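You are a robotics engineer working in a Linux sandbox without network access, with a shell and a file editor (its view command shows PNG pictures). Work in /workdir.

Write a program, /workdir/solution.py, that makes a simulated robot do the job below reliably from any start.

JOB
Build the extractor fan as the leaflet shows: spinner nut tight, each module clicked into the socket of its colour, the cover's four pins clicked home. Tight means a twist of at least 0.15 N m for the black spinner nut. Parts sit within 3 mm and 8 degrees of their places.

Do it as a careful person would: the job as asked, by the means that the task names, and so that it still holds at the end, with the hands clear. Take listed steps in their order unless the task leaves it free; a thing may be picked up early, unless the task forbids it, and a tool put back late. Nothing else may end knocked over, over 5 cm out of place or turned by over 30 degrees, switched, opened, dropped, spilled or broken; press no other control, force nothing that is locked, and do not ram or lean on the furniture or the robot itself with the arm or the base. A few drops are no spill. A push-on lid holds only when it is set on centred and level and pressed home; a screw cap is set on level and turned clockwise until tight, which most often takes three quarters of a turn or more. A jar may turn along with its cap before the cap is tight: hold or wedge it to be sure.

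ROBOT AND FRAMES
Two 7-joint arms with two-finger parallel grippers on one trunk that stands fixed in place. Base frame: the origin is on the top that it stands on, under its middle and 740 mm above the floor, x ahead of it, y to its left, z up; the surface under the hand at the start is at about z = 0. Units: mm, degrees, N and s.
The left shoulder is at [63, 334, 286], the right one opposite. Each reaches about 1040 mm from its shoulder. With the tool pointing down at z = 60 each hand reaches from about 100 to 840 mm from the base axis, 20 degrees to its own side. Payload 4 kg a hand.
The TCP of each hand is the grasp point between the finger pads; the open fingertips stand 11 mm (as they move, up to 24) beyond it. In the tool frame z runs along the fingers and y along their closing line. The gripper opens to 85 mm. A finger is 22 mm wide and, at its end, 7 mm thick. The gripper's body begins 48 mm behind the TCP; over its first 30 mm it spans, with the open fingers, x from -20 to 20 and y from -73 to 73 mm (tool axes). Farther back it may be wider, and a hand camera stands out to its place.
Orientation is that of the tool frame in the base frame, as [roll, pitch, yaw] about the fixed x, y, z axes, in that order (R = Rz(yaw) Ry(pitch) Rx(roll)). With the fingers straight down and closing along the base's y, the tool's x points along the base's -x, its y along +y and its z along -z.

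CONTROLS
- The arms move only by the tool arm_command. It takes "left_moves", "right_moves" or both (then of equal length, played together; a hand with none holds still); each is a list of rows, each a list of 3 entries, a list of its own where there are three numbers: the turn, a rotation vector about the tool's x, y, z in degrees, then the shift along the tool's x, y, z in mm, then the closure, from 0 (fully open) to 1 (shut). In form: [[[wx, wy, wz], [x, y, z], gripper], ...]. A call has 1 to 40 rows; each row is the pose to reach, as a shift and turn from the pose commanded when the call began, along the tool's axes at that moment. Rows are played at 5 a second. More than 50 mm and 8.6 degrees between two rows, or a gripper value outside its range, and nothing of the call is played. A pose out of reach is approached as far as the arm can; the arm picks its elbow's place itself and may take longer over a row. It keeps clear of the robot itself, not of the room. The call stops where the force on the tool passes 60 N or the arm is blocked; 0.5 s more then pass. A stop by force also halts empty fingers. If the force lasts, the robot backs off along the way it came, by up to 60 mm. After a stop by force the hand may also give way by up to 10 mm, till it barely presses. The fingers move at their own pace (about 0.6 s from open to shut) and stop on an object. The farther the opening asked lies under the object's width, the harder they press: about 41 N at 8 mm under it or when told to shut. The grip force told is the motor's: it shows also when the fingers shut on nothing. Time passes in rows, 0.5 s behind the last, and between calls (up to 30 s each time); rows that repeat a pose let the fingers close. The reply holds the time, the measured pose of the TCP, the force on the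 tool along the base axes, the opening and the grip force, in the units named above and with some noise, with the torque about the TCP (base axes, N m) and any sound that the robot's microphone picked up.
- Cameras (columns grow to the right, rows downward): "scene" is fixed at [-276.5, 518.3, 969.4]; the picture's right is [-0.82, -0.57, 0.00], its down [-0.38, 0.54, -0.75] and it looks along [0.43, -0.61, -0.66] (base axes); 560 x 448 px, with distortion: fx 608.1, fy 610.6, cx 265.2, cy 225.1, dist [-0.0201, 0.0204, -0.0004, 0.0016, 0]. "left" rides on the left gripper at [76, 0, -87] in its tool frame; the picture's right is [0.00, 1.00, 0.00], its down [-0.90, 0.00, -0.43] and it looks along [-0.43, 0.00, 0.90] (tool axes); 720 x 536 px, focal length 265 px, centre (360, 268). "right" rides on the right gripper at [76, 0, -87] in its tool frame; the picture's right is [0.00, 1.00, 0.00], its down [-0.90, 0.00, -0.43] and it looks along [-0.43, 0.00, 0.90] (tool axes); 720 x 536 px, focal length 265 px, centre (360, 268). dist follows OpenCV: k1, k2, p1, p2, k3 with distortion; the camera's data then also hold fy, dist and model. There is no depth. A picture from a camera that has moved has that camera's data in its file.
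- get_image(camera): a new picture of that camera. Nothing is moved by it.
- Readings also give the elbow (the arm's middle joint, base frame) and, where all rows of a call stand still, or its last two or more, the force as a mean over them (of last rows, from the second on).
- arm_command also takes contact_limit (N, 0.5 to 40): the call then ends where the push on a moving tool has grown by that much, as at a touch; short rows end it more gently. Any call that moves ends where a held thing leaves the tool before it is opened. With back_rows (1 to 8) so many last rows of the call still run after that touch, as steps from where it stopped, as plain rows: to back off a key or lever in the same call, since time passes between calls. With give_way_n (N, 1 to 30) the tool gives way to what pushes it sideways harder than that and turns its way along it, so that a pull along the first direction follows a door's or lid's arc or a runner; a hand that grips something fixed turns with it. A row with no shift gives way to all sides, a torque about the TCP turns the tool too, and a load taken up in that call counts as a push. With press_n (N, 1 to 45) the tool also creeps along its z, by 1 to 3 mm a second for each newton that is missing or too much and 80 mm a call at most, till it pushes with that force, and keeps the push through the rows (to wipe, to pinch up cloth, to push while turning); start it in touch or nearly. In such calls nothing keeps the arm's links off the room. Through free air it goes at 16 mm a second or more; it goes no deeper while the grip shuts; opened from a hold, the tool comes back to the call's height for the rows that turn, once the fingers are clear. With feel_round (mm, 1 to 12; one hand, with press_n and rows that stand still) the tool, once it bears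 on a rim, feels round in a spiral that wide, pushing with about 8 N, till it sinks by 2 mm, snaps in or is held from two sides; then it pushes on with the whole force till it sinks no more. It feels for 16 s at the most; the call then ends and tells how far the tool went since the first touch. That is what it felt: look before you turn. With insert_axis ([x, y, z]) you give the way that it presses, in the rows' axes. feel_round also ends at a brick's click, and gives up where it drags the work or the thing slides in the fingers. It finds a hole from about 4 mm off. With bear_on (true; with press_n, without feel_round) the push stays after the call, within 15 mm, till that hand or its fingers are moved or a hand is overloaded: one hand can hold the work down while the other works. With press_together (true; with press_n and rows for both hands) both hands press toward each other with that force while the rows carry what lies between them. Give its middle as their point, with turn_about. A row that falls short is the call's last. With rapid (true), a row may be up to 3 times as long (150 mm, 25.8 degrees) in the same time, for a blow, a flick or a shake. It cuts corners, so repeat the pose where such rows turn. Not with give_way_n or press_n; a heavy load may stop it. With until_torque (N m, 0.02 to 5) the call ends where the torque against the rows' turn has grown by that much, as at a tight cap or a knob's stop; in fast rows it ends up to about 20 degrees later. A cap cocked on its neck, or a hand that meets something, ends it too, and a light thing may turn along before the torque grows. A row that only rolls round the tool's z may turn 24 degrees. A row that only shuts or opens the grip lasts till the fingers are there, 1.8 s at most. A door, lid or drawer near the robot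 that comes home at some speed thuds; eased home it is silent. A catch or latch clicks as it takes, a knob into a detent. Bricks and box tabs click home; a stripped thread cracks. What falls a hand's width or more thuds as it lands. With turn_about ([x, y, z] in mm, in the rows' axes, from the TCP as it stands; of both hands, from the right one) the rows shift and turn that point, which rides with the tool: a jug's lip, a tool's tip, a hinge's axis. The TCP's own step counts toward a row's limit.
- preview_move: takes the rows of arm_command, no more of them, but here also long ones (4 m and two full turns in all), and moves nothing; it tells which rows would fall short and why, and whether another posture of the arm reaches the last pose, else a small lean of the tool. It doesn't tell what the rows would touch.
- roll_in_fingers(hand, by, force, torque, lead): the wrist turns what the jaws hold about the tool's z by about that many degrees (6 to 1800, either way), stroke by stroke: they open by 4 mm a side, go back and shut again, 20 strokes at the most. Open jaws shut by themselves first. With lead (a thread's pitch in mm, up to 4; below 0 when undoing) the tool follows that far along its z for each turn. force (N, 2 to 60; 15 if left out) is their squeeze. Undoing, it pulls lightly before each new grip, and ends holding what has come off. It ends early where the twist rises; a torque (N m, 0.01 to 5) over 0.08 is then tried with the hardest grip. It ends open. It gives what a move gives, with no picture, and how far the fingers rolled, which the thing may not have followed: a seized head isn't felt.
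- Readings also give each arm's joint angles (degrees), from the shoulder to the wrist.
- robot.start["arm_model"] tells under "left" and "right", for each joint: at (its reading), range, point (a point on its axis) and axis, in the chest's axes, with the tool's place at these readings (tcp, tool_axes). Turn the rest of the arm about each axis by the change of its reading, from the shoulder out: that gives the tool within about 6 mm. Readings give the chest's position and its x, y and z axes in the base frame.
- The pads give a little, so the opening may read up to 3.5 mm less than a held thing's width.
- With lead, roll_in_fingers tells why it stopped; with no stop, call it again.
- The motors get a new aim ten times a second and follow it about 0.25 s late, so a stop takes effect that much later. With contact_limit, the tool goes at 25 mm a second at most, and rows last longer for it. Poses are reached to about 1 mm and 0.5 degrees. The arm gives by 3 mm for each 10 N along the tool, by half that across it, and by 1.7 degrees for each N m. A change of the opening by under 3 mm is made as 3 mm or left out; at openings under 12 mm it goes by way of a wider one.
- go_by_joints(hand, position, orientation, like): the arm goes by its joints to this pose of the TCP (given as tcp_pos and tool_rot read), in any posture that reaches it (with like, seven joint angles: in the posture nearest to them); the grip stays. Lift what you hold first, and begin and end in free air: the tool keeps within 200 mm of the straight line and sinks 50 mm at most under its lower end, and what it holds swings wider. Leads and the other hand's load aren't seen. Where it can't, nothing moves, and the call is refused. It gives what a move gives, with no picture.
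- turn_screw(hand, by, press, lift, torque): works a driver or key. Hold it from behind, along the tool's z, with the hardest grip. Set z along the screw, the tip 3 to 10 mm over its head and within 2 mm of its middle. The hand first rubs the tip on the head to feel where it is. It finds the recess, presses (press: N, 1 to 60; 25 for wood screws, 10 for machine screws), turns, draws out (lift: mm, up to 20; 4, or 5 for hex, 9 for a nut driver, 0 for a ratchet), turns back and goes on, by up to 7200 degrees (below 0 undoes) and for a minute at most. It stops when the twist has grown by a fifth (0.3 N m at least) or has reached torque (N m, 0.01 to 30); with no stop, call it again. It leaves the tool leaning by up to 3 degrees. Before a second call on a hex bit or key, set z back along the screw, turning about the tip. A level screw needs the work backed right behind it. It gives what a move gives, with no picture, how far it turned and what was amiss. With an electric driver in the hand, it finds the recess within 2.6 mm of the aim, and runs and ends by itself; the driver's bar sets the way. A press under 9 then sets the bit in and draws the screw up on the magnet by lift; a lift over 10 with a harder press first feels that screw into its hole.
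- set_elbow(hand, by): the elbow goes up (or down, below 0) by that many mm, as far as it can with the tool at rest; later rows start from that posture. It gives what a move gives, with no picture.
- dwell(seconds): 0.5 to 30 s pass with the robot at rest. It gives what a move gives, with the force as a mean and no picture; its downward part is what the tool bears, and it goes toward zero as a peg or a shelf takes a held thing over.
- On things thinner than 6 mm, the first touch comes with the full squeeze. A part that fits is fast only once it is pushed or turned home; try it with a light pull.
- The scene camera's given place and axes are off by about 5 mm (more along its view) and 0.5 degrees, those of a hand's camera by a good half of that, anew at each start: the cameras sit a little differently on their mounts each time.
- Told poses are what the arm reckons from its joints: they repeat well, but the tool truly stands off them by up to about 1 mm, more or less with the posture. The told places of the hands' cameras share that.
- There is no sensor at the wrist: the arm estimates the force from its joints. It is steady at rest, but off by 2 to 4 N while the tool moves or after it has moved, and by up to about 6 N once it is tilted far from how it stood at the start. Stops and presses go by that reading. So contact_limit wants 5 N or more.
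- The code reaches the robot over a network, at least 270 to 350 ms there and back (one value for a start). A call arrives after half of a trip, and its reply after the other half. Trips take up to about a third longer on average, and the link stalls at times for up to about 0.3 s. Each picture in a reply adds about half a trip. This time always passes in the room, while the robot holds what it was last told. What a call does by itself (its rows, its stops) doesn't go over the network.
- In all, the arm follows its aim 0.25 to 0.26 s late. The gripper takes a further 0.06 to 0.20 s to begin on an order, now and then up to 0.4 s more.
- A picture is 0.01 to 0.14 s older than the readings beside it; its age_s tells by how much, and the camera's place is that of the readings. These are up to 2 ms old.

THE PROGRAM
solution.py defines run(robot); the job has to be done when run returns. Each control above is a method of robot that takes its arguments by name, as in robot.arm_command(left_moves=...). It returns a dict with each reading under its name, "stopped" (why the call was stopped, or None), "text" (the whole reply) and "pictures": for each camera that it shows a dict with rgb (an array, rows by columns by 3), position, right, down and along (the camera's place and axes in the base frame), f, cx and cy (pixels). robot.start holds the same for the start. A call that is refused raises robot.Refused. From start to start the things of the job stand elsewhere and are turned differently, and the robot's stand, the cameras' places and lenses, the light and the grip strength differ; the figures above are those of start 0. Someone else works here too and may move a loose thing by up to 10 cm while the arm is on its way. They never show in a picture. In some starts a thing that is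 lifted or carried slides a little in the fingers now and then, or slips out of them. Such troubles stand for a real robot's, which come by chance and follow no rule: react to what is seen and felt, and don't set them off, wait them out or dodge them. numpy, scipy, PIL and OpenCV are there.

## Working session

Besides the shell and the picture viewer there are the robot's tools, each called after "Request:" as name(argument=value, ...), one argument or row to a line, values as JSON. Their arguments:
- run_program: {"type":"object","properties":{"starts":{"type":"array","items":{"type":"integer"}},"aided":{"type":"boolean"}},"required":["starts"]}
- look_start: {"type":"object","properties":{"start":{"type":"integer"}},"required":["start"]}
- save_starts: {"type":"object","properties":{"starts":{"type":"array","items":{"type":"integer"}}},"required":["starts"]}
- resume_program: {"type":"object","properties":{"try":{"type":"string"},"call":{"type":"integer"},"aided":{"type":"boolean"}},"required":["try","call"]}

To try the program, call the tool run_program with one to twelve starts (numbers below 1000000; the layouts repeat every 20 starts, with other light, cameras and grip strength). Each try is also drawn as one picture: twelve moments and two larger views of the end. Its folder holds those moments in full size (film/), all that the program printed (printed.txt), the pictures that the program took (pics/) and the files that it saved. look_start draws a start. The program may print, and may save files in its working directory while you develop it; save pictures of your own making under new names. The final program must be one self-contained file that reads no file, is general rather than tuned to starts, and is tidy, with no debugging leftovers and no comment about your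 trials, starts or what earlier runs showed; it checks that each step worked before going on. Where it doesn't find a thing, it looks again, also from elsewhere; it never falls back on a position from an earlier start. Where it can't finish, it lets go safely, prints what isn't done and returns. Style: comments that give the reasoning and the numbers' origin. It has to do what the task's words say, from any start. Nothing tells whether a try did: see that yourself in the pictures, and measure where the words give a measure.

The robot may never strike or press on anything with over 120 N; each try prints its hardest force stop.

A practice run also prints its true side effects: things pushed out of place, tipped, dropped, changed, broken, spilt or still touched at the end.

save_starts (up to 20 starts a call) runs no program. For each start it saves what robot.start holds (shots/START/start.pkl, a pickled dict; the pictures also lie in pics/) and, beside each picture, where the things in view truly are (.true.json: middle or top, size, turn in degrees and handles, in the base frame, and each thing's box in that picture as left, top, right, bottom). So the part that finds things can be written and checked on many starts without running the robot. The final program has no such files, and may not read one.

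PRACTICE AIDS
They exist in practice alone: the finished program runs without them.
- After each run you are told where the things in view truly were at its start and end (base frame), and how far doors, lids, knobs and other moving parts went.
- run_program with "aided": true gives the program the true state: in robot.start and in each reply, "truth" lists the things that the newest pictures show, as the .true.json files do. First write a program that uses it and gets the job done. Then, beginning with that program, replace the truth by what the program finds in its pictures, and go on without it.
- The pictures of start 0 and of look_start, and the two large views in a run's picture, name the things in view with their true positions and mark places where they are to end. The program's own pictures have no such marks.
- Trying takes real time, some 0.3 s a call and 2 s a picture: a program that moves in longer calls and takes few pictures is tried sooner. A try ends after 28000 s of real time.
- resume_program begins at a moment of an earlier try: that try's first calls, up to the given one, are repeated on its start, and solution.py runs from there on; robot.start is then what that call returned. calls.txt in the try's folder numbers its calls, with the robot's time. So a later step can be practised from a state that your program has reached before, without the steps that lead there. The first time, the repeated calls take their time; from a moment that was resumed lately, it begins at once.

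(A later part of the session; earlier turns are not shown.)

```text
truly, at the start (base frame, mm): fan motor middle [415.0, -10.0, 42.0], turned -90.0 degrees; fan impeller middle [227.0, 60.0, 21.0], turned -90.0 degrees; louvred fan cover middle [331.0, -420.0, 38.0], turned -90.0 degrees; black spinner nut middle [415.0, -90.0, 17.0], turned -90.0 degrees; blue timer module middle [195.0, -28.0, 22.0], turned -90.0 degrees; green humidity module middle [195.0, -84.0, 22.0], turned -90.0 degrees; orange terminal module middle [245.0, -28.0, 22.0], turned -90.0 degrees; red fuse module middle [245.0, -84.0, 22.0], turned -90.0 degrees; grey push pin middle [201.0, -355.0, 25.0], turned -90.0 degrees; grey push pin middle [201.0, -400.0, 25.0], turned -90.0 degrees; grey push pin middle [201.0, -445.0, 25.0], turned -90.0 degrees; grey push pin middle [201.0, -490.0, 25.0], turned -90.0 degrees; yellow t-shirt middle [411.0, -657.0, 39.0], its own corners (two of the hem, then the upper outer ends) [[408.0, -738.0, 6.0], [388.0, -662.0, 5.0], [509.0, -638.0, 5.0], [339.0, -719.0, 7.0]], the middle of its top edge [461.0, -563.0, 6.0], 17% lying open; extractor fan leaflet middle [594.0, -166.0, 133.0], turned -89.0 degrees; shallow washing basket middle [421.0, -665.0, 43.0], turned -89.0 degrees; fan housing middle [265.0, -210.0, 49.0], turned -90.0 degrees
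truly, at the end (base frame, mm): fan motor middle [267.0, -210.0, 46.0], turned -91.0 degrees; fan impeller middle [266.0, -210.0, 57.0], turned -149.0 degrees; louvred fan cover middle [267.0, -210.0, 79.0], turned -91.0 degrees; black spinner nut middle [267.0, -210.0, 77.0], turned -161.0 degrees; blue timer module middle [195.0, -28.0, 22.0], turned -90.0 degrees; green humidity module middle [195.0, -84.0, 22.0], turned -90.0 degrees; orange terminal module middle [235.0, -25.0, 22.0], turned -70.0 degrees; red fuse module middle [246.0, -93.0, 22.0], turned -90.0 degrees; grey push pin middle [201.0, -355.0, 25.0], turned -90.0 degrees; grey push pin middle [201.0, -400.0, 25.0], turned -90.0 degrees; grey push pin middle [201.0, -445.0, 25.0], turned -90.0 degrees; grey push pin middle [201.0, -490.0, 25.0], turned -90.0 degrees; fan housing middle [266.0, -210.0, 49.0], turned -91.0 degrees; brown work board middle [315.0, -210.0, 25.0], turned -90.0 degrees; folded green t-shirt middle [456.0, 265.0, 40.0], turned -89.0 degrees; folded blue t-shirt middle [454.0, 257.0, 19.0], turned -91.0 degrees
[0] plan C
[45] drop motor at [416. -10. 186.]
[46] motor: the motor slipped out of the fingers
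[95] drop impeller at [ 256. -137.  163.]
[96] impeller: the impeller slipped out of the fingers
[189] drop nut at [ 379. -120.  151.]
[190] nut: the nut slipped out of the fingers
[228] nut: the nut has to be turned over first
[273] nut: the nut has to be turned over first
[382] drop cover at [ 324. -395.  192.]
[383] cover: the cover slipped out of the fingers
[423] real 1297 cpu 68 fitted 4

start 80: the program ran to its end; ended at 677 s after 304 calls; force stops 0; side effects: fan rotor is still touched; picture: runs/044_start80/film.png
truly, at the start (base frame, mm): fan motor middle [415.0, -10.0, 42.0], turned -90.0 degrees; fan impeller middle [227.0, 60.0, 21.0], turned -90.0 degrees; louvred fan cover middle [331.0, -420.0, 38.0], turned -90.0 degrees; black spinner nut middle [415.0, -90.0, 17.0], turned -90.0 degrees; blue timer module middle [195.0, -28.0, 22.0], turned -90.0 degrees; green humidity module middle [195.0, -84.0, 22.0], turned -90.0 degrees; orange terminal module middle [245.0, -28.0, 22.0], turned -90.0 degrees; red fuse module middle [245.0, -84.0, 22.0], turned -90.0 degrees; grey push pin middle [201.0, -355.0, 25.0], turned -90.0 degrees; grey push pin middle [201.0, -400.0, 25.0], turned -90.0 degrees; grey push pin middle [201.0, -445.0, 25.0], turned -90.0 degrees; grey push pin middle [201.0, -490.0, 25.0], turned -90.0 degrees; yellow t-shirt middle [445.0, -669.0, 39.0], its own corners (two of the hem, then the upper outer ends) [[440.0, -750.0, 6.0], [422.0, -674.0, 5.0], [543.0, -653.0, 5.0], [372.0, -730.0, 7.0]], the middle of its top edge [498.0, -577.0, 6.0], 17% lying open; extractor fan leaflet middle [579.0, -182.0, 133.0], turned -92.0 degrees; shallow washing basket middle [455.0, -678.0, 43.0], turned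 -90.0 degrees; fan housing middle [265.0, -210.0, 49.0], turned -90.0 degrees
truly, at the end (base frame, mm): fan motor middle [265.0, -211.0, 46.0], turned -90.0 degrees; fan impeller middle [242.0, -195.0, 56.0], turned -65.0 degrees; louvred fan cover middle [331.0, -420.0, 38.0], turned -90.0 degrees; black spinner nut middle [415.0, -90.0, 17.0], turned -90.0 degrees; blue timer module middle [195.0, -28.0, 22.0], turned -90.0 degrees; green humidity module middle [195.0, -84.0, 22.0], turned -90.0 degrees; orange terminal module middle [245.0, -28.0, 22.0], turned -90.0 degrees; red fuse module middle [245.0, -84.0, 22.0], turned -90.0 degrees; grey push pin middle [201.0, -355.0, 25.0], turned -90.0 degrees; grey push pin middle [201.0, -400.0, 25.0], turned -90.0 degrees; grey push pin middle [201.0, -445.0, 25.0], turned -90.0 degrees; grey push pin middle [201.0, -490.0, 25.0], turned -90.0 degrees; fan housing middle [265.0, -210.0, 49.0], turned -90.0 degrees; brown work board middle [315.0, -210.0, 25.0], turned -90.0 degrees; folded green t-shirt middle [456.0, 265.0, 40.0], turned -89.0 degrees; folded blue t-shirt middle [454.0, 257.0, 19.0], turned -91.0 degrees
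[0] plan C
[43] drop motor at [416. -10. 162.]
[44] motor: the motor slipped out of the fingers
[91] drop impeller at [ 265. -210.  162.]
[92] impeller: the impeller slipped out of the fingers
[120] impeller: the fingers met something over the impeller
[150] impeller: the fingers met something over the impeller
[182] impeller: the fingers met something over the impeller
[210] impeller: the fingers met something over the impeller
[243] impeller: the fingers met something over the impeller
[267] impeller: the fingers met something over the impeller
[302] impeller: the fingers met something over the impeller
[302] impeller: FAILED
[302] real 596 cpu 44 fitted 1

start 81: the program ran to its end; ended at 739 s after 268 calls; force stops 0; side effects: none; picture: runs/044_start81/film.png
truly, at the start (base frame, mm): fan motor middle [415.0, -10.0, 42.0], turned -90.0 degrees; fan impeller middle [227.0, 60.0, 21.0], turned -90.0 degrees; louvred fan cover middle [331.0, -420.0, 38.0], turned -90.0 degrees; black spinner nut middle [415.0, -90.0, 17.0], turned -90.0 degrees; blue timer module middle [195.0, -28.0, 22.0], turned -90.0 degrees; green humidity module middle [195.0, -84.0, 22.0], turned -90.0 degrees; orange terminal module middle [245.0, -28.0, 22.0], turned -90.0 degrees; red fuse module middle [245.0, -84.0, 22.0], turned -90.0 degrees; grey push pin middle [201.0, -355.0, 25.0], turned -90.0 degrees; grey push pin middle [201.0, -400.0, 25.0], turned -90.0 degrees; grey push pin middle [201.0, -445.0, 25.0], turned -90.0 degrees; grey push pin middle [201.0, -490.0, 25.0], turned -90.0 degrees; yellow t-shirt middle [450.0, -668.0, 39.0], its own corners (two of the hem, then the upper outer ends) [[444.0, -748.0, 6.0], [427.0, -672.0, 5.0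], [548.0, -653.0, 5.0], [376.0, -727.0, 7.0]], the middle of its top edge [504.0, -576.0, 6.0], 17% lying open; shallow washing basket middle [460.0, -677.0, 43.0], turned -91.0 degrees; extractor fan leaflet middle [578.0, -234.0, 133.0], turned -89.0 degrees; fan housing middle [265.0, -210.0, 49.0], turned -90.0 degrees
truly, at the end (base frame, mm): fan motor middle [266.0, -211.0, 46.0], turned -90.0 degrees; fan impeller middle [266.0, -210.0, 57.0], turned -87.0 degrees; louvred fan cover middle [266.0, -211.0, 79.0], turned -92.0 degrees; black spinner nut middle [266.0, -211.0, 77.0], turned -124.0 degrees; blue timer module middle [195.0, -28.0, 22.0], turned -90.0 degrees; green humidity module middle [195.0, -84.0, 22.0], turned -90.0 degrees; orange terminal module middle [245.0, -28.0, 22.0], turned -90.0 degrees; red fuse module middle [245.0, -84.0, 22.0], turned -90.0 degrees; grey push pin middle [201.0, -355.0, 25.0], turned -90.0 degrees; grey push pin middle [201.0, -400.0, 25.0], turned -90.0 degrees; grey push pin middle [201.0, -445.0, 25.0], turned -90.0 degrees; grey push pin middle [201.0, -490.0, 25.0], turned -90.0 degrees; fan housing middle [266.0, -211.0, 49.0], turned -92.0 degrees; brown work board middle [315.0, -210.0, 25.0], turned -90.0 degrees; folded green t-shirt middle [456.0, 265.0, 40.0], turned -89.0 degrees; folded blue t-shirt middle [454.0, 257.0, 19.0], turned -91.0 degrees
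[0] plan C
[40] drop motor at [416. -11. 185.]
[41] motor: the motor slipped out of the fingers
[90] drop impeller at [231.  33. 161.]
[91] impeller: the impeller slipped out of the fingers
[129] drop nut at [416. -91.  58.]
[130] nut: the nut slipped out of the fingers
[222] drop cover at [ 331. -418.   99.]
[223] cover: the cover slipped out of the fingers
[264] real 957 cpu 36 fitted 4

start 82: the program ran to its end; ended at 3796 s after 1613 calls; force stops 0; side effects: none; picture: runs/044_start82/film.png
truly, at the start (base frame, mm): fan motor middle [415.0, -10.0, 42.0], turned -90.0 degrees; fan impeller middle [227.0, 60.0, 21.0], turned -90.0 degrees; louvred fan cover middle [331.0, -420.0, 38.0], turned -90.0 degrees; black spinner nut middle [415.0, -90.0, 17.0], turned -90.0 degrees; blue timer module middle [195.0, -28.0, 22.0], turned -90.0 degrees; green humidity module middle [195.0, -84.0, 22.0], turned -90.0 degrees; orange terminal module middle [245.0, -28.0, 22.0], turned -90.0 degrees; red fuse module middle [245.0, -84.0, 22.0], turned -90.0 degrees; grey push pin middle [201.0, -355.0, 25.0], turned -90.0 degrees; grey push pin middle [201.0, -400.0, 25.0], turned -90.0 degrees; grey push pin middle [201.0, -445.0, 25.0], turned -90.0 degrees; grey push pin middle [201.0, -490.0, 25.0], turned -90.0 degrees; extractor fan leaflet middle [574.0, -193.0, 133.0], turned -89.0 degrees; fan housing middle [265.0, -210.0, 49.0], turned -90.0 degrees; brown work board middle [315.0, -210.0, 25.0], turned -90.0 degrees; yellow t-shirt middle [492.0, -659.0, 39.0], its own corners (two of the hem, then the upper outer ends) [[489.0, -740.0, 6.0], [469.0, -664.0, 5.0], [590.0, -640.0, 5.0], [420.0, -721.0, 7.0]], the middle of its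 top edge [542.0, -565.0, 6.0], 17% lying open
truly, at the end (base frame, mm): fan motor middle [420.0, 7.0, 42.0], turned -78.0 degrees; fan impeller middle [224.0, 69.0, 21.0], turned -90.0 degrees; louvred fan cover middle [271.0, -208.0, 81.0], turned -86.0 degrees; black spinner nut middle [412.0, -81.0, 17.0], turned -90.0 degrees; blue timer module middle [192.0, -19.0, 22.0], turned -90.0 degrees; green humidity module middle [192.0, -75.0, 22.0], turned -90.0 degrees; orange terminal module middle [242.0, -19.0, 22.0], turned -90.0 degrees; red fuse module middle [242.0, -75.0, 22.0], turned -90.0 degrees; grey push pin middle [344.0, -438.0, 18.0], turned 19.0 degrees; grey push pin middle [248.0, -200.0, 110.0], turned -71.0 degrees; grey push pin middle [201.0, -209.0, 103.0], turned 35.0 degrees; grey push pin middle [342.0, 11.0, 18.0], turned 125.0 degrees; folded green t-shirt middle [456.0, 265.0, 40.0], turned -89.0 degrees; fan housing middle [263.0, -202.0, 49.0], turned -89.0 degrees; folded blue t-shirt middle [454.0, 257.0, 19.0], turned -91.0 degrees; linen board middle [455.0, 258.0, 5.0], turned -90.0 degrees
[0] plan B
[75] drop pin 1 at [ 200. -355.  146.]
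[76] pin 1: the pin 1 slipped out of the fingers
[120] pin 1: the right hand did not arrive: it fell short
[153] pin 1: the fingers met something over the pin 1
[174] pin 1: the fingers met something over the pin 1
[199] pin 1: the fingers met something over the pin 1
[219] pin 1: the left hand did not arrive: it fell short
[240] pin 1: the left hand did not arrive: it fell short
[265] pin 1: the pin 1 has to be turned over first
[265] pin 1: FAILED
[300] drop pin 2 at [ 264. -143.  170.]
[301] pin 2: the pin 2 slipped out of the fingers
[378] pin 2: the pin 2 is no longer where it was seen
[528] pin 2: the pin 2 was not found
[588] pin 2: the fingers closed on 8 mm, not on the pin 2
[629] pin 2: the pin 2 is no longer where it was seen
[660] pin 2: the fingers closed on 32 mm, not on the pin 2
[682] pin 2: the pin 2 is no longer where it was seen
[705] pin 2: the pin 2 is no longer where it was seen
[705] pin 2: FAILED
[721] drop pin 3 at [ 206. -442.   79.]
[722] pin 3: the pin 3 slipped out of the fingers
[772] pin 3: the housing is not where it was
[863] pin 3: the pin 3 was not found
[1043] pin 3: the pin 3 cannot be seen from enough sides
[1051] pin 3: the pin 3 cannot be seen from enough sides
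[1059] pin 3: the pin 3 cannot be seen from enough sides
[1067] pin 3: the pin 3 cannot be seen from enough sides
[1075] pin 3: the pin 3 cannot be seen from enough sides
[1075] pin 3: FAILED
[1091] drop pin 4 at [ 202. -485.   78.]
[1092] pin 4: the pin 4 slipped out of the fingers
[1150] pin 4: the pin 4 is not seen in its place
[1203] pin 4: the pin 4 is not seen in its place
[1221] pin 4: the housing was not found
[1401] pin 4: the pin 4 was not found
[1537] pin 4: the housing is not where it was
[1565] pin 4: the housing was not found
[1586] pin 4: the housing was not found
[1586] pin 4: FAILED
[1609] real 4545 cpu 674 fitted 1

start 83: the program ran to its end; ended at 597 s after 289 calls; force stops 0; side effects: none; picture: runs/044_start83/film.png
truly, at the start (base frame, mm): fan motor middle [415.0, -10.0, 42.0], turned -90.0 degrees; fan impeller middle [227.0, 60.0, 21.0], turned -90.0 degrees; louvred fan cover middle [331.0, -420.0, 38.0], turned -90.0 degrees; black spinner nut middle [415.0, -90.0, 17.0], turned -90.0 degrees; blue timer module middle [195.0, -28.0, 22.0], turned -90.0 degrees; green humidity module middle [195.0, -84.0, 22.0], turned -90.0 degrees; orange terminal module middle [245.0, -28.0, 22.0], turned -90.0 degrees; red fuse module middle [245.0, -84.0, 22.0], turned -90.0 degrees; grey push pin middle [201.0, -355.0, 25.0], turned -90.0 degrees; grey push pin middle [201.0, -400.0, 25.0], turned -90.0 degrees; grey push pin middle [201.0, -445.0, 25.0], turned -90.0 degrees; grey push pin middle [201.0, -490.0, 25.0], turned -90.0 degrees; yellow t-shirt middle [414.0, -656.0, 39.0], its own corners (two of the hem, then the upper outer ends) [[410.0, -737.0, 6.0], [391.0, -661.0, 5.0], [512.0, -639.0, 5.0],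 [341.0, -717.0, 7.0]], the middle of its top edge [466.0, -563.0, 6.0], 17% lying open; extractor fan leaflet middle [579.0, -131.0, 133.0], turned -88.0 degrees; shallow washing basket middle [424.0, -665.0, 43.0], turned -90.0 degrees; fan housing middle [265.0, -210.0, 49.0], turned -90.0 degrees
truly, at the end (base frame, mm): fan motor middle [415.0, -10.0, 42.0], turned -90.0 degrees; fan impeller middle [227.0, 60.0, 21.0], turned -90.0 degrees; louvred fan cover middle [265.0, -209.0, 79.0], turned -91.0 degrees; black spinner nut middle [415.0, -90.0, 17.0], turned -90.0 degrees; blue timer module middle [195.0, -28.0, 22.0], turned -90.0 degrees; green humidity module middle [195.0, -84.0, 22.0], turned -90.0 degrees; orange terminal module middle [245.0, -28.0, 22.0], turned -90.0 degrees; red fuse module middle [245.0, -84.0, 22.0], turned -90.0 degrees; grey push pin middle [331.0, -211.0, 90.0], turned -36.0 degrees; grey push pin middle [266.0, -144.0, 90.0], turned -51.0 degrees; grey push pin middle [264.0, -276.0, 90.0], turned 11.0 degrees; grey push pin middle [199.0, -209.0, 90.0], turned -7.0 degrees; fan housing middle [265.0, -210.0, 49.0], turned -91.0 degrees; brown work board middle [315.0, -210.0, 25.0], turned -90.0 degrees; yellow t-shirt middle [414.0, -656.0, 39.0], its own corners (two of the hem, then the upper outer ends) [[410.0, -737.0, 6.0], [391.0, -661.0, 5.0], [512.0, -639.0, 5.0], [341.0, -717.0, 7.0]], the middle of its top edge [466.0, -563.0, 6.0], 17% lying open; shallow washing basket middle [424.0, -665.0, 43.0], turned -90.0 degrees
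[0] plan B
[62] drop pin 1 at [ 202. -355.   78.]
[63] pin 1: the pin 1 slipped out of the fingers
[112] drop pin 2 at [ 204. -396.   79.]
[113] pin 2: the pin 2 slipped out of the fingers
[175] drop pin 3 at [ 202. -492.   77.]
[176] pin 3: the pin 3 slipped out of the fingers
[236] drop pin 4 at [ 204. -449.   78.]
[237] pin 4: the pin 4 slipped out of the fingers
[285] real 664 cpu 48 fitted 5

start 84: the program ran to its end; ended at 1586 s after 652 calls; force stops 0; side effects: none; picture: runs/044_start84/film.png
truly, at the start (base frame, mm): fan motor middle [415.0, -10.0, 42.0], turned -90.0 degrees; fan impeller middle [227.0, 60.0, 21.0], turned -90.0 degrees; louvred fan cover middle [331.0, -420.0, 38.0], turned -90.0 degrees; black spinner nut middle [415.0, -90.0, 17.0], turned -90.0 degrees; blue timer module middle [195.0, -28.0, 22.0], turned -90.0 degrees; green humidity module middle [195.0, -84.0, 22.0], turned -90.0 degrees; orange terminal module middle [245.0, -28.0, 22.0], turned -90.0 degrees; red fuse module middle [245.0, -84.0, 22.0], turned -90.0 degrees; grey push pin middle [201.0, -355.0, 25.0], turned -90.0 degrees; grey push pin middle [201.0, -400.0, 25.0], turned -90.0 degrees; grey push pin middle [201.0, -445.0, 25.0], turned -90.0 degrees; grey push pin middle [201.0, -490.0, 25.0], turned -90.0 degrees; yellow t-shirt middle [489.0, -667.0, 39.0], its own corners (two of the hem, then the upper outer ends) [[482.0, -747.0, 6.0], [466.0, -671.0, 5.0], [587.0, -652.0, 5.0], [414.0, -726.0, 7.0]], the middle of its top edge [543.0, -575.0, 6.0], 17% lying open; shallow washing basket middle [498.0, -676.0, 43.0], turned -91.0 degrees; extractor fan leaflet middle [580.0, -253.0, 133.0], turned -93.0 degrees; fan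 housing middle [265.0, -210.0, 49.0], turned -90.0 degrees
truly, at the end (base frame, mm): fan motor middle [415.0, -9.0, 42.0], turned -90.0 degrees; fan impeller middle [227.0, 62.0, 21.0], turned -90.0 degrees; louvred fan cover middle [265.0, -209.0, 79.0], turned -91.0 degrees; black spinner nut middle [415.0, -89.0, 17.0], turned -90.0 degrees; blue timer module middle [195.0, -26.0, 22.0], turned -90.0 degrees; green humidity module middle [195.0, -82.0, 22.0], turned -90.0 degrees; orange terminal module middle [245.0, -26.0, 22.0], turned -90.0 degrees; red fuse module middle [245.0, -82.0, 22.0], turned -90.0 degrees; grey push pin middle [330.0, -210.0, 90.0], turned -99.0 degrees; grey push pin middle [263.0, -275.0, 90.0], turned 36.0 degrees; grey push pin middle [320.0, -404.0, 18.0], turned 179.0 degrees; grey push pin middle [198.0, -208.0, 90.0], turned -47.0 degrees; fan housing middle [264.0, -209.0, 49.0], turned -91.0 degrees; brown work board middle [315.0, -208.0, 25.0], turned -90.0 degrees; yellow t-shirt middle [489.0, -667.0, 39.0], its own corners (two of the hem, then the upper outer ends) [[482.0, -747.0, 6.0], [466.0, -671.0, 5.0], [587.0, -652.0, 5.0], [414.0, -726.0, 7.0]], the middle of its top edge [543.0, -575.0, 6.0], 17% lying open; shallow washing basket middle [498.0, -676.0, 43.0], turned -91.0 degrees
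[0] plan B
[62] drop pin 1 at [ 331. -210.  170.]
[63] pin 1: the pin 1 slipped out of the fingers
[144] drop pin 2 at [ 239. -283.  170.]
[145] pin 2: the pin 2 slipped out of the fingers
[159] pin 2: the pin 2 is no longer where it was seen
[179] pin 2: the pin 2 has to be turned over first
[204] pin 2: the fingers met something over the pin 2
[230] pin 2: the pin 2 has to be turned over first
[259] pin 2: the fingers met something over the pin 2
[282] pin 2: the fingers met something over the pin 2
[302] pin 2: the fingers met something over the pin 2
[302] pin 2: FAILED
[316] drop pin 3 at [ 204. -218.  170.]
[317] pin 3: the pin 3 slipped out of the fingers
[437] pin 4: the pin 4 has to be turned over first
[439] drop pin 4 at [ 272. -156.  149.]
[440] pin 4: the pin 4 slipped out of the fingers
[472] pin 4: the pin 4 has to be turned over first
[507] pin 4: the pin 4 has to be turned over first
[543] pin 4: the pin 4 has to be turned over first
[570] pin 4: the fingers met something over the pin 4
[600] pin 4: the pin 4 has to be turned over first
[648] real 1652 cpu 227 fitted 4

start 85: the program ran to its end; ended at 907 s after 419 calls; force stops 0; side effects: none; picture: runs/044_start85/film.png
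truly, at the start (base frame, mm): fan motor middle [415.0, -10.0, 42.0], turned -90.0 degrees; fan impeller middle [227.0, 60.0, 21.0], turned -90.0 degrees; louvred fan cover middle [331.0, -420.0, 38.0], turned -90.0 degrees; black spinner nut middle [415.0, -90.0, 17.0], turned -90.0 degrees; blue timer module middle [195.0, -28.0, 22.0], turned -90.0 degrees; green humidity module middle [195.0, -84.0, 22.0], turned -90.0 degrees; orange terminal module middle [245.0, -28.0, 22.0], turned -90.0 degrees; red fuse module middle [245.0, -84.0, 22.0], turned -90.0 degrees; grey push pin middle [201.0, -355.0, 25.0], turned -90.0 degrees; grey push pin middle [201.0, -400.0, 25.0], turned -90.0 degrees; grey push pin middle [201.0, -445.0, 25.0], turned -90.0 degrees; grey push pin middle [201.0, -490.0, 25.0], turned -90.0 degrees; fan housing middle [265.0, -210.0, 49.0], turned -90.0 degrees; brown work board middle [315.0, -210.0, 25.0], turned -90.0 degrees; extractor fan leaflet middle [593.0, -246.0, 133.0], turned -88.0 degrees; folded green t-shirt middle [456.0, 265.0, 40.0], turned -89.0 degrees
truly, at the end (base frame, mm): fan motor middle [265.0, -211.0, 46.0], turned -89.0 degrees; fan impeller middle [265.0, -211.0, 58.0], turned -86.0 degrees; louvred fan cover middle [331.0, -420.0, 38.0], turned -90.0 degrees; black spinner nut middle [415.0, -90.0, 17.0], turned -90.0 degrees; blue timer module middle [323.0, -155.0, 66.0], turned -90.0 degrees; green humidity module middle [170.0, 141.0, 12.0], turned -26.0 degrees; orange terminal module middle [207.0, -156.0, 66.0], turned -90.0 degrees; red fuse module middle [208.0, -268.0, 66.0], turned -90.0 degrees; grey push pin middle [201.0, -355.0, 25.0], turned -90.0 degrees; grey push pin middle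 [201.0, -400.0, 25.0], turned -90.0 degrees; grey push pin middle [201.0, -445.0, 25.0], turned -90.0 degrees; grey push pin middle [201.0, -490.0, 25.0], turned -90.0 degrees; fan housing middle [266.0, -211.0, 49.0], turned -89.0 degrees; brown work board middle [315.0, -210.0, 25.0], turned -90.0 degrees; yellow t-shirt middle [440.0, -661.0, 39.0], its own corners (two of the hem, then the upper outer ends) [[433.0, -742.0, 6.0], [417.0, -666.0, 5.0], [539.0, -647.0, 5.0], [365.0, -720.0, 7.0]], the middle of its top edge [495.0, -570.0, 6.0], 18% lying open; shallow washing basket middle [450.0, -671.0, 43.0], turned -91.0 degrees
[0] plan A
[83] drop red module at [ 207. -266.  103.]
[84] red module: the red module slipped out of the fingers
[116] drop green module at [ 252. -164.  160.]
[117] green module: the green module slipped out of the fingers
[199] green module: the green module has to be turned over first
[219] green module: the green module is no longer where it was seen
[245] green module: the green module has to be turned over first
[265] green module: the green module is no longer where it was seen
[291] green module: the green module has to be turned over first
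[295] green module: the green module met something on its way down
[296] green module: the left hand did not arrive: it fell short
[296] green module: FAILED
[312] drop orange module at [ 207. -155.  104.]
[313] orange module: the orange module slipped out of the fingers
[367] drop blue module at [195. -28. 137.]
[368] blue module: the blue module slipped out of the fingers
[415] real 909 cpu 58 fitted 5

start 86: the program ran to its end; ended at 752 s after 281 calls; force stops 0; side effects: none; picture: runs/044_start86/film.png
truly, at the start (base frame, mm): fan motor middle [415.0, -10.0, 42.0], turned -90.0 degrees; fan impeller middle [227.0, 60.0, 21.0], turned -90.0 degrees; louvred fan cover middle [331.0, -420.0, 38.0], turned -90.0 degrees; black spinner nut middle [415.0, -90.0, 17.0], turned -90.0 degrees; blue timer module middle [195.0, -28.0, 22.0], turned -90.0 degrees; green humidity module middle [195.0, -84.0, 22.0], turned -90.0 degrees; orange terminal module middle [245.0, -28.0, 22.0], turned -90.0 degrees; red fuse module middle [245.0, -84.0, 22.0], turned -90.0 degrees; grey push pin middle [201.0, -355.0, 25.0], turned -90.0 degrees; grey push pin middle [201.0, -400.0, 25.0], turned -90.0 degrees; grey push pin middle [201.0, -445.0, 25.0], turned -90.0 degrees; grey push pin middle [201.0, -490.0, 25.0], turned -90.0 degrees; yellow t-shirt middle [430.0, -662.0, 39.0], its own corners (two of the hem, then the upper outer ends) [[424.0, -743.0, 6.0], [407.0, -667.0, 5.0], [529.0, -648.0, 5.0], [356.0, -721.0, 7.0]], the middle of its top edge [485.0, -571.0, 6.0], 17% lying open; shallow washing basket middle [440.0, -672.0, 43.0], turned -91.0 degrees; extractor fan leaflet middle [576.0, -230.0, 133.0], turned -92.0 degrees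; folded green t-shirt middle [456.0, 265.0, 40.0], turned -89.0 degrees
truly, at the end (base frame, mm): fan motor middle [266.0, -210.0, 46.0], turned -91.0 degrees; fan impeller middle [266.0, -210.0, 57.0], turned -89.0 degrees; louvred fan cover middle [266.0, -209.0, 79.0], turned -91.0 degrees; black spinner nut middle [266.0, -210.0, 77.0], turned -131.0 degrees; blue timer module middle [195.0, -28.0, 22.0], turned -90.0 degrees; green humidity module middle [195.0, -84.0, 22.0], turned -90.0 degrees; orange terminal module middle [245.0, -28.0, 22.0], turned -90.0 degrees; red fuse module middle [245.0, -84.0, 22.0], turned -90.0 degrees; grey push pin middle [201.0, -355.0, 25.0], turned -90.0 degrees; grey push pin middle [201.0, -400.0, 25.0], turned -90.0 degrees; grey push pin middle [201.0, -445.0, 25.0], turned -90.0 degrees; grey push pin middle [201.0, -490.0, 25.0], turned -90.0 degrees; fan housing middle [266.0, -209.0, 49.0], turned -91.0 degrees; brown work board middle [315.0, -210.0, 25.0], turned -90.0 degrees; folded green t-shirt middle [456.0, 265.0, 40.0], turned -89.0 degrees; folded blue t-shirt middle [454.0, 257.0, 19.0], turned -91.0 degrees
[0] plan C
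[40] drop motor at [414.  -9.  92.]
[41] motor: the motor slipped out of the fingers
[93] drop impeller at [228.  60.  70.]
[94] impeller: the impeller slipped out of the fingers
[140] drop nut at [ 397. -106.  152.]
[141] nut: the nut slipped out of the fingers
[237] drop cover at [ 332. -421.   99.]
[238] cover: the cover slipped out of the fingers
[277] real 935 cpu 36 fitted 4

start 87: the program ran to its end; ended at 736 s after 270 calls; force stops 0; side effects: none; picture: runs/044_start87/film.png
truly, at the start (base frame, mm): fan motor middle [415.0, -10.0, 42.0], turned -90.0 degrees; fan impeller middle [227.0, 60.0, 21.0], turned -90.0 degrees; louvred fan cover middle [331.0, -420.0, 38.0], turned -90.0 degrees; black spinner nut middle [415.0, -90.0, 17.0], turned -90.0 degrees; blue timer module middle [195.0, -28.0, 22.0], turned -90.0 degrees; green humidity module middle [195.0, -84.0, 22.0], turned -90.0 degrees; orange terminal module middle [245.0, -28.0, 22.0], turned -90.0 degrees; red fuse module middle [245.0, -84.0, 22.0], turned -90.0 degrees; grey push pin middle [201.0, -355.0, 25.0], turned -90.0 degrees; grey push pin middle [201.0, -400.0, 25.0], turned -90.0 degrees; grey push pin middle [201.0, -445.0, 25.0], turned -90.0 degrees; grey push pin middle [201.0, -490.0, 25.0], turned -90.0 degrees; yellow t-shirt middle [451.0, -669.0, 39.0], its own corners (two of the hem, then the upper outer ends) [[447.0, -750.0, 6.0], [428.0, -674.0, 5.0], [549.0, -652.0, 5.0], [378.0, -730.0, 7.0]], the middle of its top edge [503.0, -577.0, 6.0], 17% lying open; shallow washing basket middle [461.0, -678.0, 43.0], turned -90.0 degrees; extractor fan leaflet middle [569.0, -196.0, 133.0], turned -90.0 degrees; fan housing middle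 [265.0, -210.0, 49.0], turned -90.0 degrees
truly, at the end (base frame, mm): fan motor middle [267.0, -211.0, 46.0], turned -95.0 degrees; fan impeller middle [266.0, -210.0, 57.0], turned -95.0 degrees; louvred fan cover middle [267.0, -210.0, 79.0], turned -97.0 degrees; black spinner nut middle [267.0, -211.0, 77.0], turned -118.0 degrees; blue timer module middle [195.0, -28.0, 22.0], turned -90.0 degrees; green humidity module middle [195.0, -84.0, 22.0], turned -90.0 degrees; orange terminal module middle [245.0, -28.0, 22.0], turned -90.0 degrees; red fuse module middle [245.0, -84.0, 22.0], turned -90.0 degrees; grey push pin middle [201.0, -355.0, 25.0], turned -90.0 degrees; grey push pin middle [201.0, -400.0, 25.0], turned -90.0 degrees; grey push pin middle [201.0, -445.0, 25.0], turned -90.0 degrees; grey push pin middle [201.0, -490.0, 25.0], turned -90.0 degrees; fan housing middle [266.0, -211.0, 49.0], turned -97.0 degrees; brown work board middle [315.0, -210.0, 25.0], turned -90.0 degrees; folded green t-shirt middle [456.0, 265.0, 40.0], turned -89.0 degrees; folded blue t-shirt middle [454.0, 257.0, 19.0], turned -91.0 degrees
[0] plan C
[43] drop motor at [414. -10. 162.]
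[44] motor: the motor slipped out of the fingers
[93] drop impeller at [226.  59. 160.]
[94] impeller: the impeller slipped out of the fingers
[133] drop nut at [414. -91. 150.]
[134] nut: the nut slipped out of the fingers
[225] drop cover at [ 325. -398.  192.]
[226] cover: the cover slipped out of the fingers
[266] real 925 cpu 38 fitted 4
```

```bash
cd /workdir; cp dev/final_033.py solution.py; cat dev/p.sh; grep -c "unwind" runs/044_*/log.txt; dev/p.sh 044 77 150 186 190 | grep -v raise_elbow | tail -42
```

```text
#!/bin/bash
# p.sh run start from to [width]
awk -v a=$3 -v b=$4 '/^#/{k=substr($1,2)+0} k>=a && k<=b' /workdir/runs/$(printf %03d $((10#$1)))_start$2/log.txt | sed 's/ q\[[^]]*\]//; s/move<travel<//; s/<fit_part//; s/stopped in row [0-9]* ([a-z]* hand): //; s/[a-z]* hand out of reach, approached as far as the arm can/OOR/; s/ F\[[^]]*\]//; s/^#\([0-9]*\) [0-9.]* /#\1 /; s/  */ /g' | uniq | cut -c1-${5:-150}
runs/044_start76/log.txt:0
runs/044_start77/log.txt:22
runs/044_start78/log.txt:0
runs/044_start79/log.txt:34
runs/044_start80/log.txt:24
runs/044_start81/log.txt:0
runs/044_start82/log.txt:41
runs/044_start83/log.txt:12
runs/044_start84/log.txt:21
runs/044_start85/log.txt:0
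runs/044_start86/log.txt:0
runs/044_start87/log.txt:0
#151 r look_at [203.1, -337.3, 154.0] y119 w47.9 
#153 r look_at [203.2, -327.6, 154.7] y-121 w47.9 
 true grey push pi [198.0, -320.0, 23.0] yaw 97.0 tilt 180
#155 r look_at [158.8, -355.6, 240.0] y-151 w47.9 
 true grey push pi [198.0, -320.0, 23.0] yaw 97.0 tilt 180
 made out pin 1 n156 score 0.94 [ 196.6 -319.8 24.6] tilt 179 axis 163
#157 r look_at [199.5, -319.8, 142.8] y-176 w47.9 
 true grey push pi [198.0, -320.0, 23.0] yaw 97.0 tilt 180
#159 r take [199.1, -331.5, 78.8] y103 w31.9 
 true grey push pi [225.0, -306.0, 23.0] yaw 95.0 tilt 180
 fit take PIN n160 sup 0.03 shown 1.00 at [ 196.9 -320. 38.8] yaw -4.4 tilt 179.1 moved [ 0.1 -0.1 0.2]
pin 1: the pin 1 is no longer where it was seen
#161 r move<withdraw<recover [208.7, -369.0, 125.3] y103 w31.9 
#162 r make_way [389.8, -582.3, 279.7] y143 w31.9 
#163 l look_at [252.1, -172.4, 191.9] y111 w0.0 
 true grey push pi [225.0, -306.0, 23.0] yaw 95.0 tilt 180
 fit track COVER n164 sup 0.97 shown 0.93 at [ 265.8 -209.4 49.1] yaw -0.1 tilt 0.2 moved [-0. 0. -0.2]
#165 l make_way [389.8, 100.2, 280.7] y145 w0.0 
#166 r look_at [202.0, -319.4, 133.0] y-176 w31.9 
 true grey push pi [225.0, -306.0, 23.0] yaw 95.0 tilt 180
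#168 r look_at [199.6, -324.8, 132.2] y124 w31.9 
 true grey push pi [225.0, -306.0, 23.0] yaw 95.0 tilt 180
#170 l make_way [390.7, 213.0, 279.6] y160 w0.0 
#171 r look_at [199.2, -314.6, 132.7] y-116 w31.9 
 true grey push pi [225.0, -306.0, 23.0] yaw 95.0 tilt 180
#173 r look_at [178.5, -357.8, 181.8] y-116 w31.9 OOR: row 5 (row 5: the arm would meet the robot's body; short by 13.0 mm and 5.0 degrees)
 made out pin 1 n173 score 0.71 [ 223.6 -304.9 23. ] tilt 179 axis 51
#174 r look_at [226.7, -303.4, 141.2] y-171 w31.9 
 true grey push pi [225.0, -306.0, 23.0] yaw 95.0 tilt 180
#176 r take [226.3, -303.1, 150.0] y-171 w31.9 
#178 r take [227.0, -315.8, 78.5] y112 w34.4 
 true grey push pi [225.0, -303.0, 23.0] yaw 95.0 tilt 180
 fit take PIN n179 sup 0.55 shown 1.00 at [ 224.1 -304.4 38.5] yaw -1.2 tilt 178.6 moved [0.7 0.7 1.5]
 fit take PIN n179 sup 0.69 shown 1.00 at [ 224. -304.1 38.5] yaw -1.2 tilt 178.6 moved [-0.1 0.3 0. ]
#180 r move<take<bring [227.4, -316.4, 74.1] y111 w33.9 
#181 r lower<take<bring [226.9, -316.5, 70.0] y111 w33.6 7 the held thing left the tool; the commanded pose is now the measured one
pin 1: the fingers met something over the pin 1
#182 r move<withdraw<recover [237.7, -348.4, 118.9] y111 w31.6 
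#183 r look_at [232.2, -229.1, 192.7] y-150 w31.6 
 true grey push pi [245.0, -332.0, 23.0] yaw 24.0 tilt 180
 fit track COVER n184 sup 0.37 shown 0.92 at [ 255.3 -213.5 49.1] yaw 0.4 tilt 0.2 moved [-10.5 -4. 0. ]
#185 r look_at [232.2, -229.1, 192.7] y-150 w31.6 
```

```bash
cd /workdir; cat src/2_kit.py
```

```text
# -------------------------------------------------------------------------------------- the kit
# The sizes were measured on the parts from several camera views. The housing's frame lies in the
# middle of its plate's top; a part's frame lies in the middle of its foot.

SOCKETS = {'red': (-58, -56), 'green': (58, -56), 'orange': (-58, 56), 'blue': (58, 56)}
POSTS = [(66, 0), (0, 66), (-66, 0), (0, -66)]
PLATE_HEIGHT = 44       # of the plate's top over the work board, on its two blocks
SOCKET_HEIGHT = 7.4
POST_RADIUS, POST_HEIGHT = 7.5, 36
COVER_TOP = 42
BUILT_HEIGHT = 61       # nothing stands higher over the plate than a pin that is not yet pressed
THREAD_PITCH = 1.25


def housing_shape():
    ring = lathe([(1, 0)], sides=16)
    duct, edge = 46 * ring, 80 * ring / abs(ring).max(1, keepdims=True)
    pieces = [('plain', np.array([rim[j] + (0, 0, z) for rim in (duct, edge) for j in (k - 1, k)
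                                  for z in (-3, 0)])) for k in range(16)]       # the plate
    pieces += [('plain', box(43, 43, -43, -26))]                                # the motor's seat
    pieces += [('plain', box(124, 26, -PLATE_HEIGHT, -3) + (0, y, 0)) for y in (-67, 67)]
    wall = [(23.7, 29.6, 0), (23.7, 29.6, SOCKET_HEIGHT), (20.6, 26.6, SOCKET_HEIGHT),
            (19, 25, 6.6), (19, 25, 0)]
    signs = [(1, 1), (-1, 1), (-1, -1), (1, -1), (1, 1)]
    for (colour, (x, y)), side in product(SOCKETS.items(), range(4)):
        pieces.append((colour, np.array([(x + i * length / 2, y + j * width / 2, z)
                                         for length, width, z in wall for i, j in signs[side:side + 2]])))
    pieces += [('plain', lathe([(POST_RADIUS, 0), (POST_RADIUS, POST_HEIGHT)], post, 12)) for post in POSTS]
    return Shape(pieces)


def impeller_shape():
    rim = [(14, 7), (36.8, 13.7), (38.8, 13.4), (40.3, 11.7), (43.1, 0.5)]
    blade = apply(frame((0, 0, 5.9), (17.5, 0, 0)),
                  [(r, side * half, z) for r, half in rim for side in (-1, 1) for z in (-0.8, 0.8)])
    return Shape([('teal', lathe([(16, 0), (16, 23)])), ('hole', disc(4.25, 23))]
                 + [('teal', apply(frame(turn=(0, 0, 30 + 60 * k)), blade)) for k in range(6)])


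HOUSING = housing_shape()
IMPELLER = impeller_shape()
MOTOR = Shape([('black', box(36, 36, 0, 20, 0.3)), ('orange', lathe([(16.3, 20), (16.3, 29)])),
               ('steel', lathe([(10.1, 29), (10.1, 33)])),
               ('steel', lathe([(4, 33), (4, 64.5), (3, 65.5)], sides=12))])
NUT = Shape([('black', lathe([(13, 0), (13, 11.5), (9, 16)])), ('sheen', disc(9, 16))])
COVER = Shape([('white', box(167.2, 167.2, 0, COVER_TOP)), ('plain', lathe([(17, COVER_TOP), (17, 57)]))]
              + [('hole', disc(4, COVER_TOP, post)) for post in POSTS])
PIN = Shape([('grey', lathe([(9, 18), (9, 26.2), (7.3, 28)])),
             ('grey', lathe([(1.8, 0), (3, 3), (3, 18)], sides=12))])
RACK = Shape([('plain', box(175, 26, 0, 19.7))])
PIN_IN_RACK = Shape([('grey', lathe([(9, 18), (9, 26.2), (7.3, 28)])), ('plain', lathe([(14, 0), (14, 18)]))])


@dataclass(eq=False)
class Part:
    name: str
    shape: Shape
    patches: list       # what it is searched by, as (colour, radius, height); its own colour first
    period: float       # it looks the same after this turn; 0 if round
    grip: float         # the fingertips' height over its foot when it is held from above
    waist: float        # where they cross its axis when it is held aslant, having fallen over
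    widths: tuple       # its width there: one if round, else along its y and its x
    home: tuple         # its place in the housing's frame
    entry: float        # so far over its place it meets what guides it
    loose: float = 0    # so far over its place it stops until it is screwed or pressed home
    pose: np.ndarray = None     # where it was last seen
    upset: bool = False         # it has been handled, so it needn't stand on the board any more
    clicked: bool = False
    seat: np.ndarray = None     # once it is fitted: its pose in the housing's frame

    @property
    def colour(self):
        return self.patches[0][0]

    @property
    def height(self):
        return self.shape.corners[:, 2].max()

    @property
    def middle(self):
        return 0, 0, self.patches[0][2]

    @property
    def round(self):
        """Whether it is round where it is held."""
        return len(self.widths) == 1

    @property
    def fallen(self):
        return tilt_of(self.pose) > 25

    def goes_in(self, held):
        """Whether it can be set in as it is held. A pin can't be stood up first, so it goes in aslant."""
        return not self.fallen or (self.shape is PIN and abs(lean_against(held)) < 60)


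def kit():
    """The parts in the leaflet's order."""
    parts = [Part('motor', MOTOR, [('orange', 20, 26), ('steel', 10, 33)], 90, 36.5, 50, (8,),
                  (0, 0, -40), 14),
             Part('impeller', IMPELLER, [('teal', 34, 10)], 60, 14, 18, (32,), (0, 0, -7), 33),
             Part('nut', NUT, [('black', 13, 10), ('steel', 13, 10)], 0, 2.6, 7, (26,), (0, 0, 16), 10, 7)]
    parts += [Part(f'{colour} module', Shape([(colour, box(18, 24, 0, 26, 0.6))]), [(colour, 14, 15)],
                   180, 12, 15, (24, 18), (*at, 0), SOCKET_HEIGHT, 6.3) for colour, at in SOCKETS.items()]
    parts += [Part('cover', COVER, [('white', 83, COVER_TOP)], 180, 44.5, 52, (34,), (0, 0, -3), 39)]
    parts += [Part(f'pin {number}', PIN, [('grey', 9, 24)], 0, 19.5, 21, (18,), (*post, 23), 16, 10)
              for number, post in enumerate(POSTS, 1)]
    return parts
```

```bash
cd /workdir; dev/p.sh 044 84 144 303 170 | grep -v "raise_elbow\|look_at\|make_way\|unwind" | uniq | head -75
```

```text
drop pin 2 at [ 239. -283. 170.]
#145 r set_in [238.6, -282.7, 169.7] y-169 w0.0 
pin 2: the pin 2 slipped out of the fingers
 true grey push pi [225.0, -315.0, 17.0] yaw -14.0 tilt 72
 fit track COVER n147 sup 0.98 shown 0.83 at [ 264.4 -210.5 49.6] yaw -0.8 tilt 0.2 moved [-0.7 0.1 0.2]
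 true grey push pi [225.0, -315.0, 17.0] yaw -14.0 tilt 72
 made out pin 2 n155 score 0.64 [ 222.6 -308.3 24. ] tilt 173 axis 109
 true grey push pi [225.0, -315.0, 17.0] yaw -14.0 tilt 72
#158 r take [225.8, -319.6, 78.4] y109 w32.1 
 true grey push pi [224.0, -311.0, 18.0] yaw 5.0 tilt 90
 fit take PIN n159 sup 0.29 shown 1.00 at [ 222.6 -310.4 37.1] yaw -1.4 tilt 173.1 moved [-0.6 -0.5 -0.8]
pin 2: the pin 2 is no longer where it was seen
#160 r move<withdraw<recover [238.2, -355.8, 124.6] y109 w32.1 
 true grey push pi [224.0, -311.0, 18.0] yaw 5.0 tilt 90
 fit track COVER n163 sup 0.98 shown 0.85 at [ 264.7 -208.3 49.6] yaw -1.4 tilt 0.2 moved [ 0.3 2.2 -0. ]
 true grey push pi [224.0, -311.0, 18.0] yaw 5.0 tilt 90
 made out pin 2 n171 score 0.74 [ 223.9 -311.7 19.4] tilt 102 axis 100
 true grey push pi [224.0, -311.0, 18.0] yaw 5.0 tilt 90
#174 r take [224.2, -317.4, 67.4] y100 w31.6 
 true grey push pi [224.0, -311.0, 18.0] yaw 5.0 tilt 90
 fit take PIN n175 sup 0.66 shown 0.76 at [ 227.2 -325.5 23.3] yaw -259.3 tilt 101.9 moved [ 0.8 -0.3 1. ]
 fit take PIN n175 sup 0.87 shown 0.69 at [ 227.2 -325.5 23.3] yaw -259.5 tilt 101.9 moved [-0. 0. 0.]
#176 r move<take<bring [225.9, -317.3, 60.3] y100 w32.1 
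#177 r lower<take<bring [225.9, -316.8, 35.8] y100 w32.1 7 
#178 r open_to<take<bring [225.9, -316.8, 35.9] y100 w18.4 
#179 r move<rise<take [225.9, -317.1, 58.0] y100 w18.4 
pin 2: the pin 2 has to be turned over first
#180 r set_down [319.7, -400.7, 151.3] y90 w18.4 
#181 r lower<travel<set_down [320.2, -400.3, 58.1] y90 w18.4 12 
#182 r lower<set_down<recover [320.4, -400.3, 35.7] y90 w18.4 7 touch
#183 r open_to<let_go<set_down [320.4, -400.0, 35.6] y90 w32.7 
#184 r move<rise<let_go [320.1, -400.4, 66.4] y90 w32.7 
 true grey push pi [312.0, -393.0, 18.0] yaw 175.0 tilt 90
 fit track COVER n187 sup 0.98 shown 0.85 at [ 264.5 -207.2 49.6] yaw -1.7 tilt 0.2 moved [-0.1 1.1 -0. ]
 true grey push pi [312.0, -393.0, 18.0] yaw 175.0 tilt 90
 made out pin 2 n196 score 0.90 [ 310.5 -393.9 17.6] tilt 94 axis 84
 true grey push pi [312.0, -393.0, 18.0] yaw 175.0 tilt 90
#201 l take [312.5, -376.7, 67.5] y84 w32.1 
 true grey push pi [312.0, -393.0, 18.0] yaw 175.0 tilt 90
 fit take PIN n202 sup 0.76 shown 1.00 at [ 310.5 -407.8 18.3] yaw 85.1 tilt 93.6 moved [ 1.4 -0. -0.1]
 fit take PIN n202 sup 0.80 shown 1.00 at [ 310.4 -407.8 18.3] yaw 84.9 tilt 93.6 moved [-0.1 0. -0. ]
#203 l move<take<bring [313.0, -376.5, 58.6] y85 w32.1 
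#204 l lower<take<bring [313.5, -376.7, 53.6] y85 w32.1 7 touch
pin 2: the fingers met something over the pin 2
#205 l move<withdraw<recover [316.0, -342.6, 102.2] y85 w32.1 
 true grey push pi [312.0, -393.0, 18.0] yaw 175.0 tilt 90
 fit track COVER n209 sup 0.98 shown 0.88 at [ 265.5 -207.8 49.4] yaw -1.4 tilt 0.2 moved [ 1. -0.5 -0.2]
 true grey push pi [312.0, -393.0, 18.0] yaw 175.0 tilt 90
 made out pin 2 n220 score 0.87 [ 310.7 -394. 17.7] tilt 94 axis 85
 true grey push pi [312.0, -393.0, 18.0] yaw 175.0 tilt 90
#223 r take [292.2, -376.3, 149.1] y169 w32.7 
#225 r take [311.0, -386.8, 65.2] y85 w32.7 
 true grey push pi [312.0, -393.0, 18.0] yaw 175.0 tilt 90
 fit take PIN n226 sup 0.74 shown 1.00 at [ 309.4 -407.4 18.6] yaw 85.7 tilt 94.0 moved [-0.1 0.4 -0. ]
 fit take PIN n226 sup 0.88 shown 1.00 at [ 309.2 -407.3 18.6] yaw 85.4 tilt 94.0 moved [-0.1 0.1 0. ]
#227 r move<take<bring [311.4, -386.9, 57.6] y85 w32.7 
#228 r lower<take<bring [311.3, -386.6, 36.2] y85 w32.7 7 
#229 r open_to<take<bring [311.3, -386.6, 36.2] y85 w17.6 
#230 r move<rise<take [310.9, -386.5, 58.2] y85 w17.6 
pin 2: the pin 2 has to be turned over first
#231 r set_down [319.7, -399.9, 152.6] y90 w17.6 
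#232 r lower<travel<set_down [320.1, -400.0, 59.4] y90 w17.6 12 
#233 r lower<set_down<recover [319.8, -399.9, 36.3] y90 w17.6 7 touch
#234 r open_to<let_go<set_down [319.8, -400.0, 36.2] y90 w31.3 
#235 r move<rise<let_go [320.0, -399.8, 66.7] y90 w31.3 
 true grey push pi [320.0, -404.0, 18.0] yaw 180.0 tilt 90
 fit track COVER n238 sup 0.97 shown 0.87 at [ 265.4 -207.7 49.4] yaw -1.4 tilt 0.2 moved [-0.2 0. 0. ]
 true grey push pi [320.0, -404.0, 18.0] yaw 180.0 tilt 90
 made out pin 2 n251 score 0.90 [ 318.8 -404.9 17.9] tilt 92 axis 88
 true grey push pi [320.0, -404.0, 18.0] yaw 180.0 tilt 90
#256 r take [319.6, -388.1, 67.4] y88 w31.3 
 true grey push pi [320.0, -404.0, 18.0] yaw 180.0 tilt 90
 fit take PIN n257 sup 0.74 shown 1.00 at [ 318.5 -418.7 18.4] yaw 89.2 tilt 92.4 moved [ 0.1 0.2 -0.1]
 fit take PIN n257 sup 0.87 shown 1.00 at [ 318.5 -418.6 18.4] yaw 89.1 tilt 92.4 moved [-0. 0.1 -0. ]
#258 r move<take<bring [319.4, -387.0, 59.3] y89 w31.3 
```

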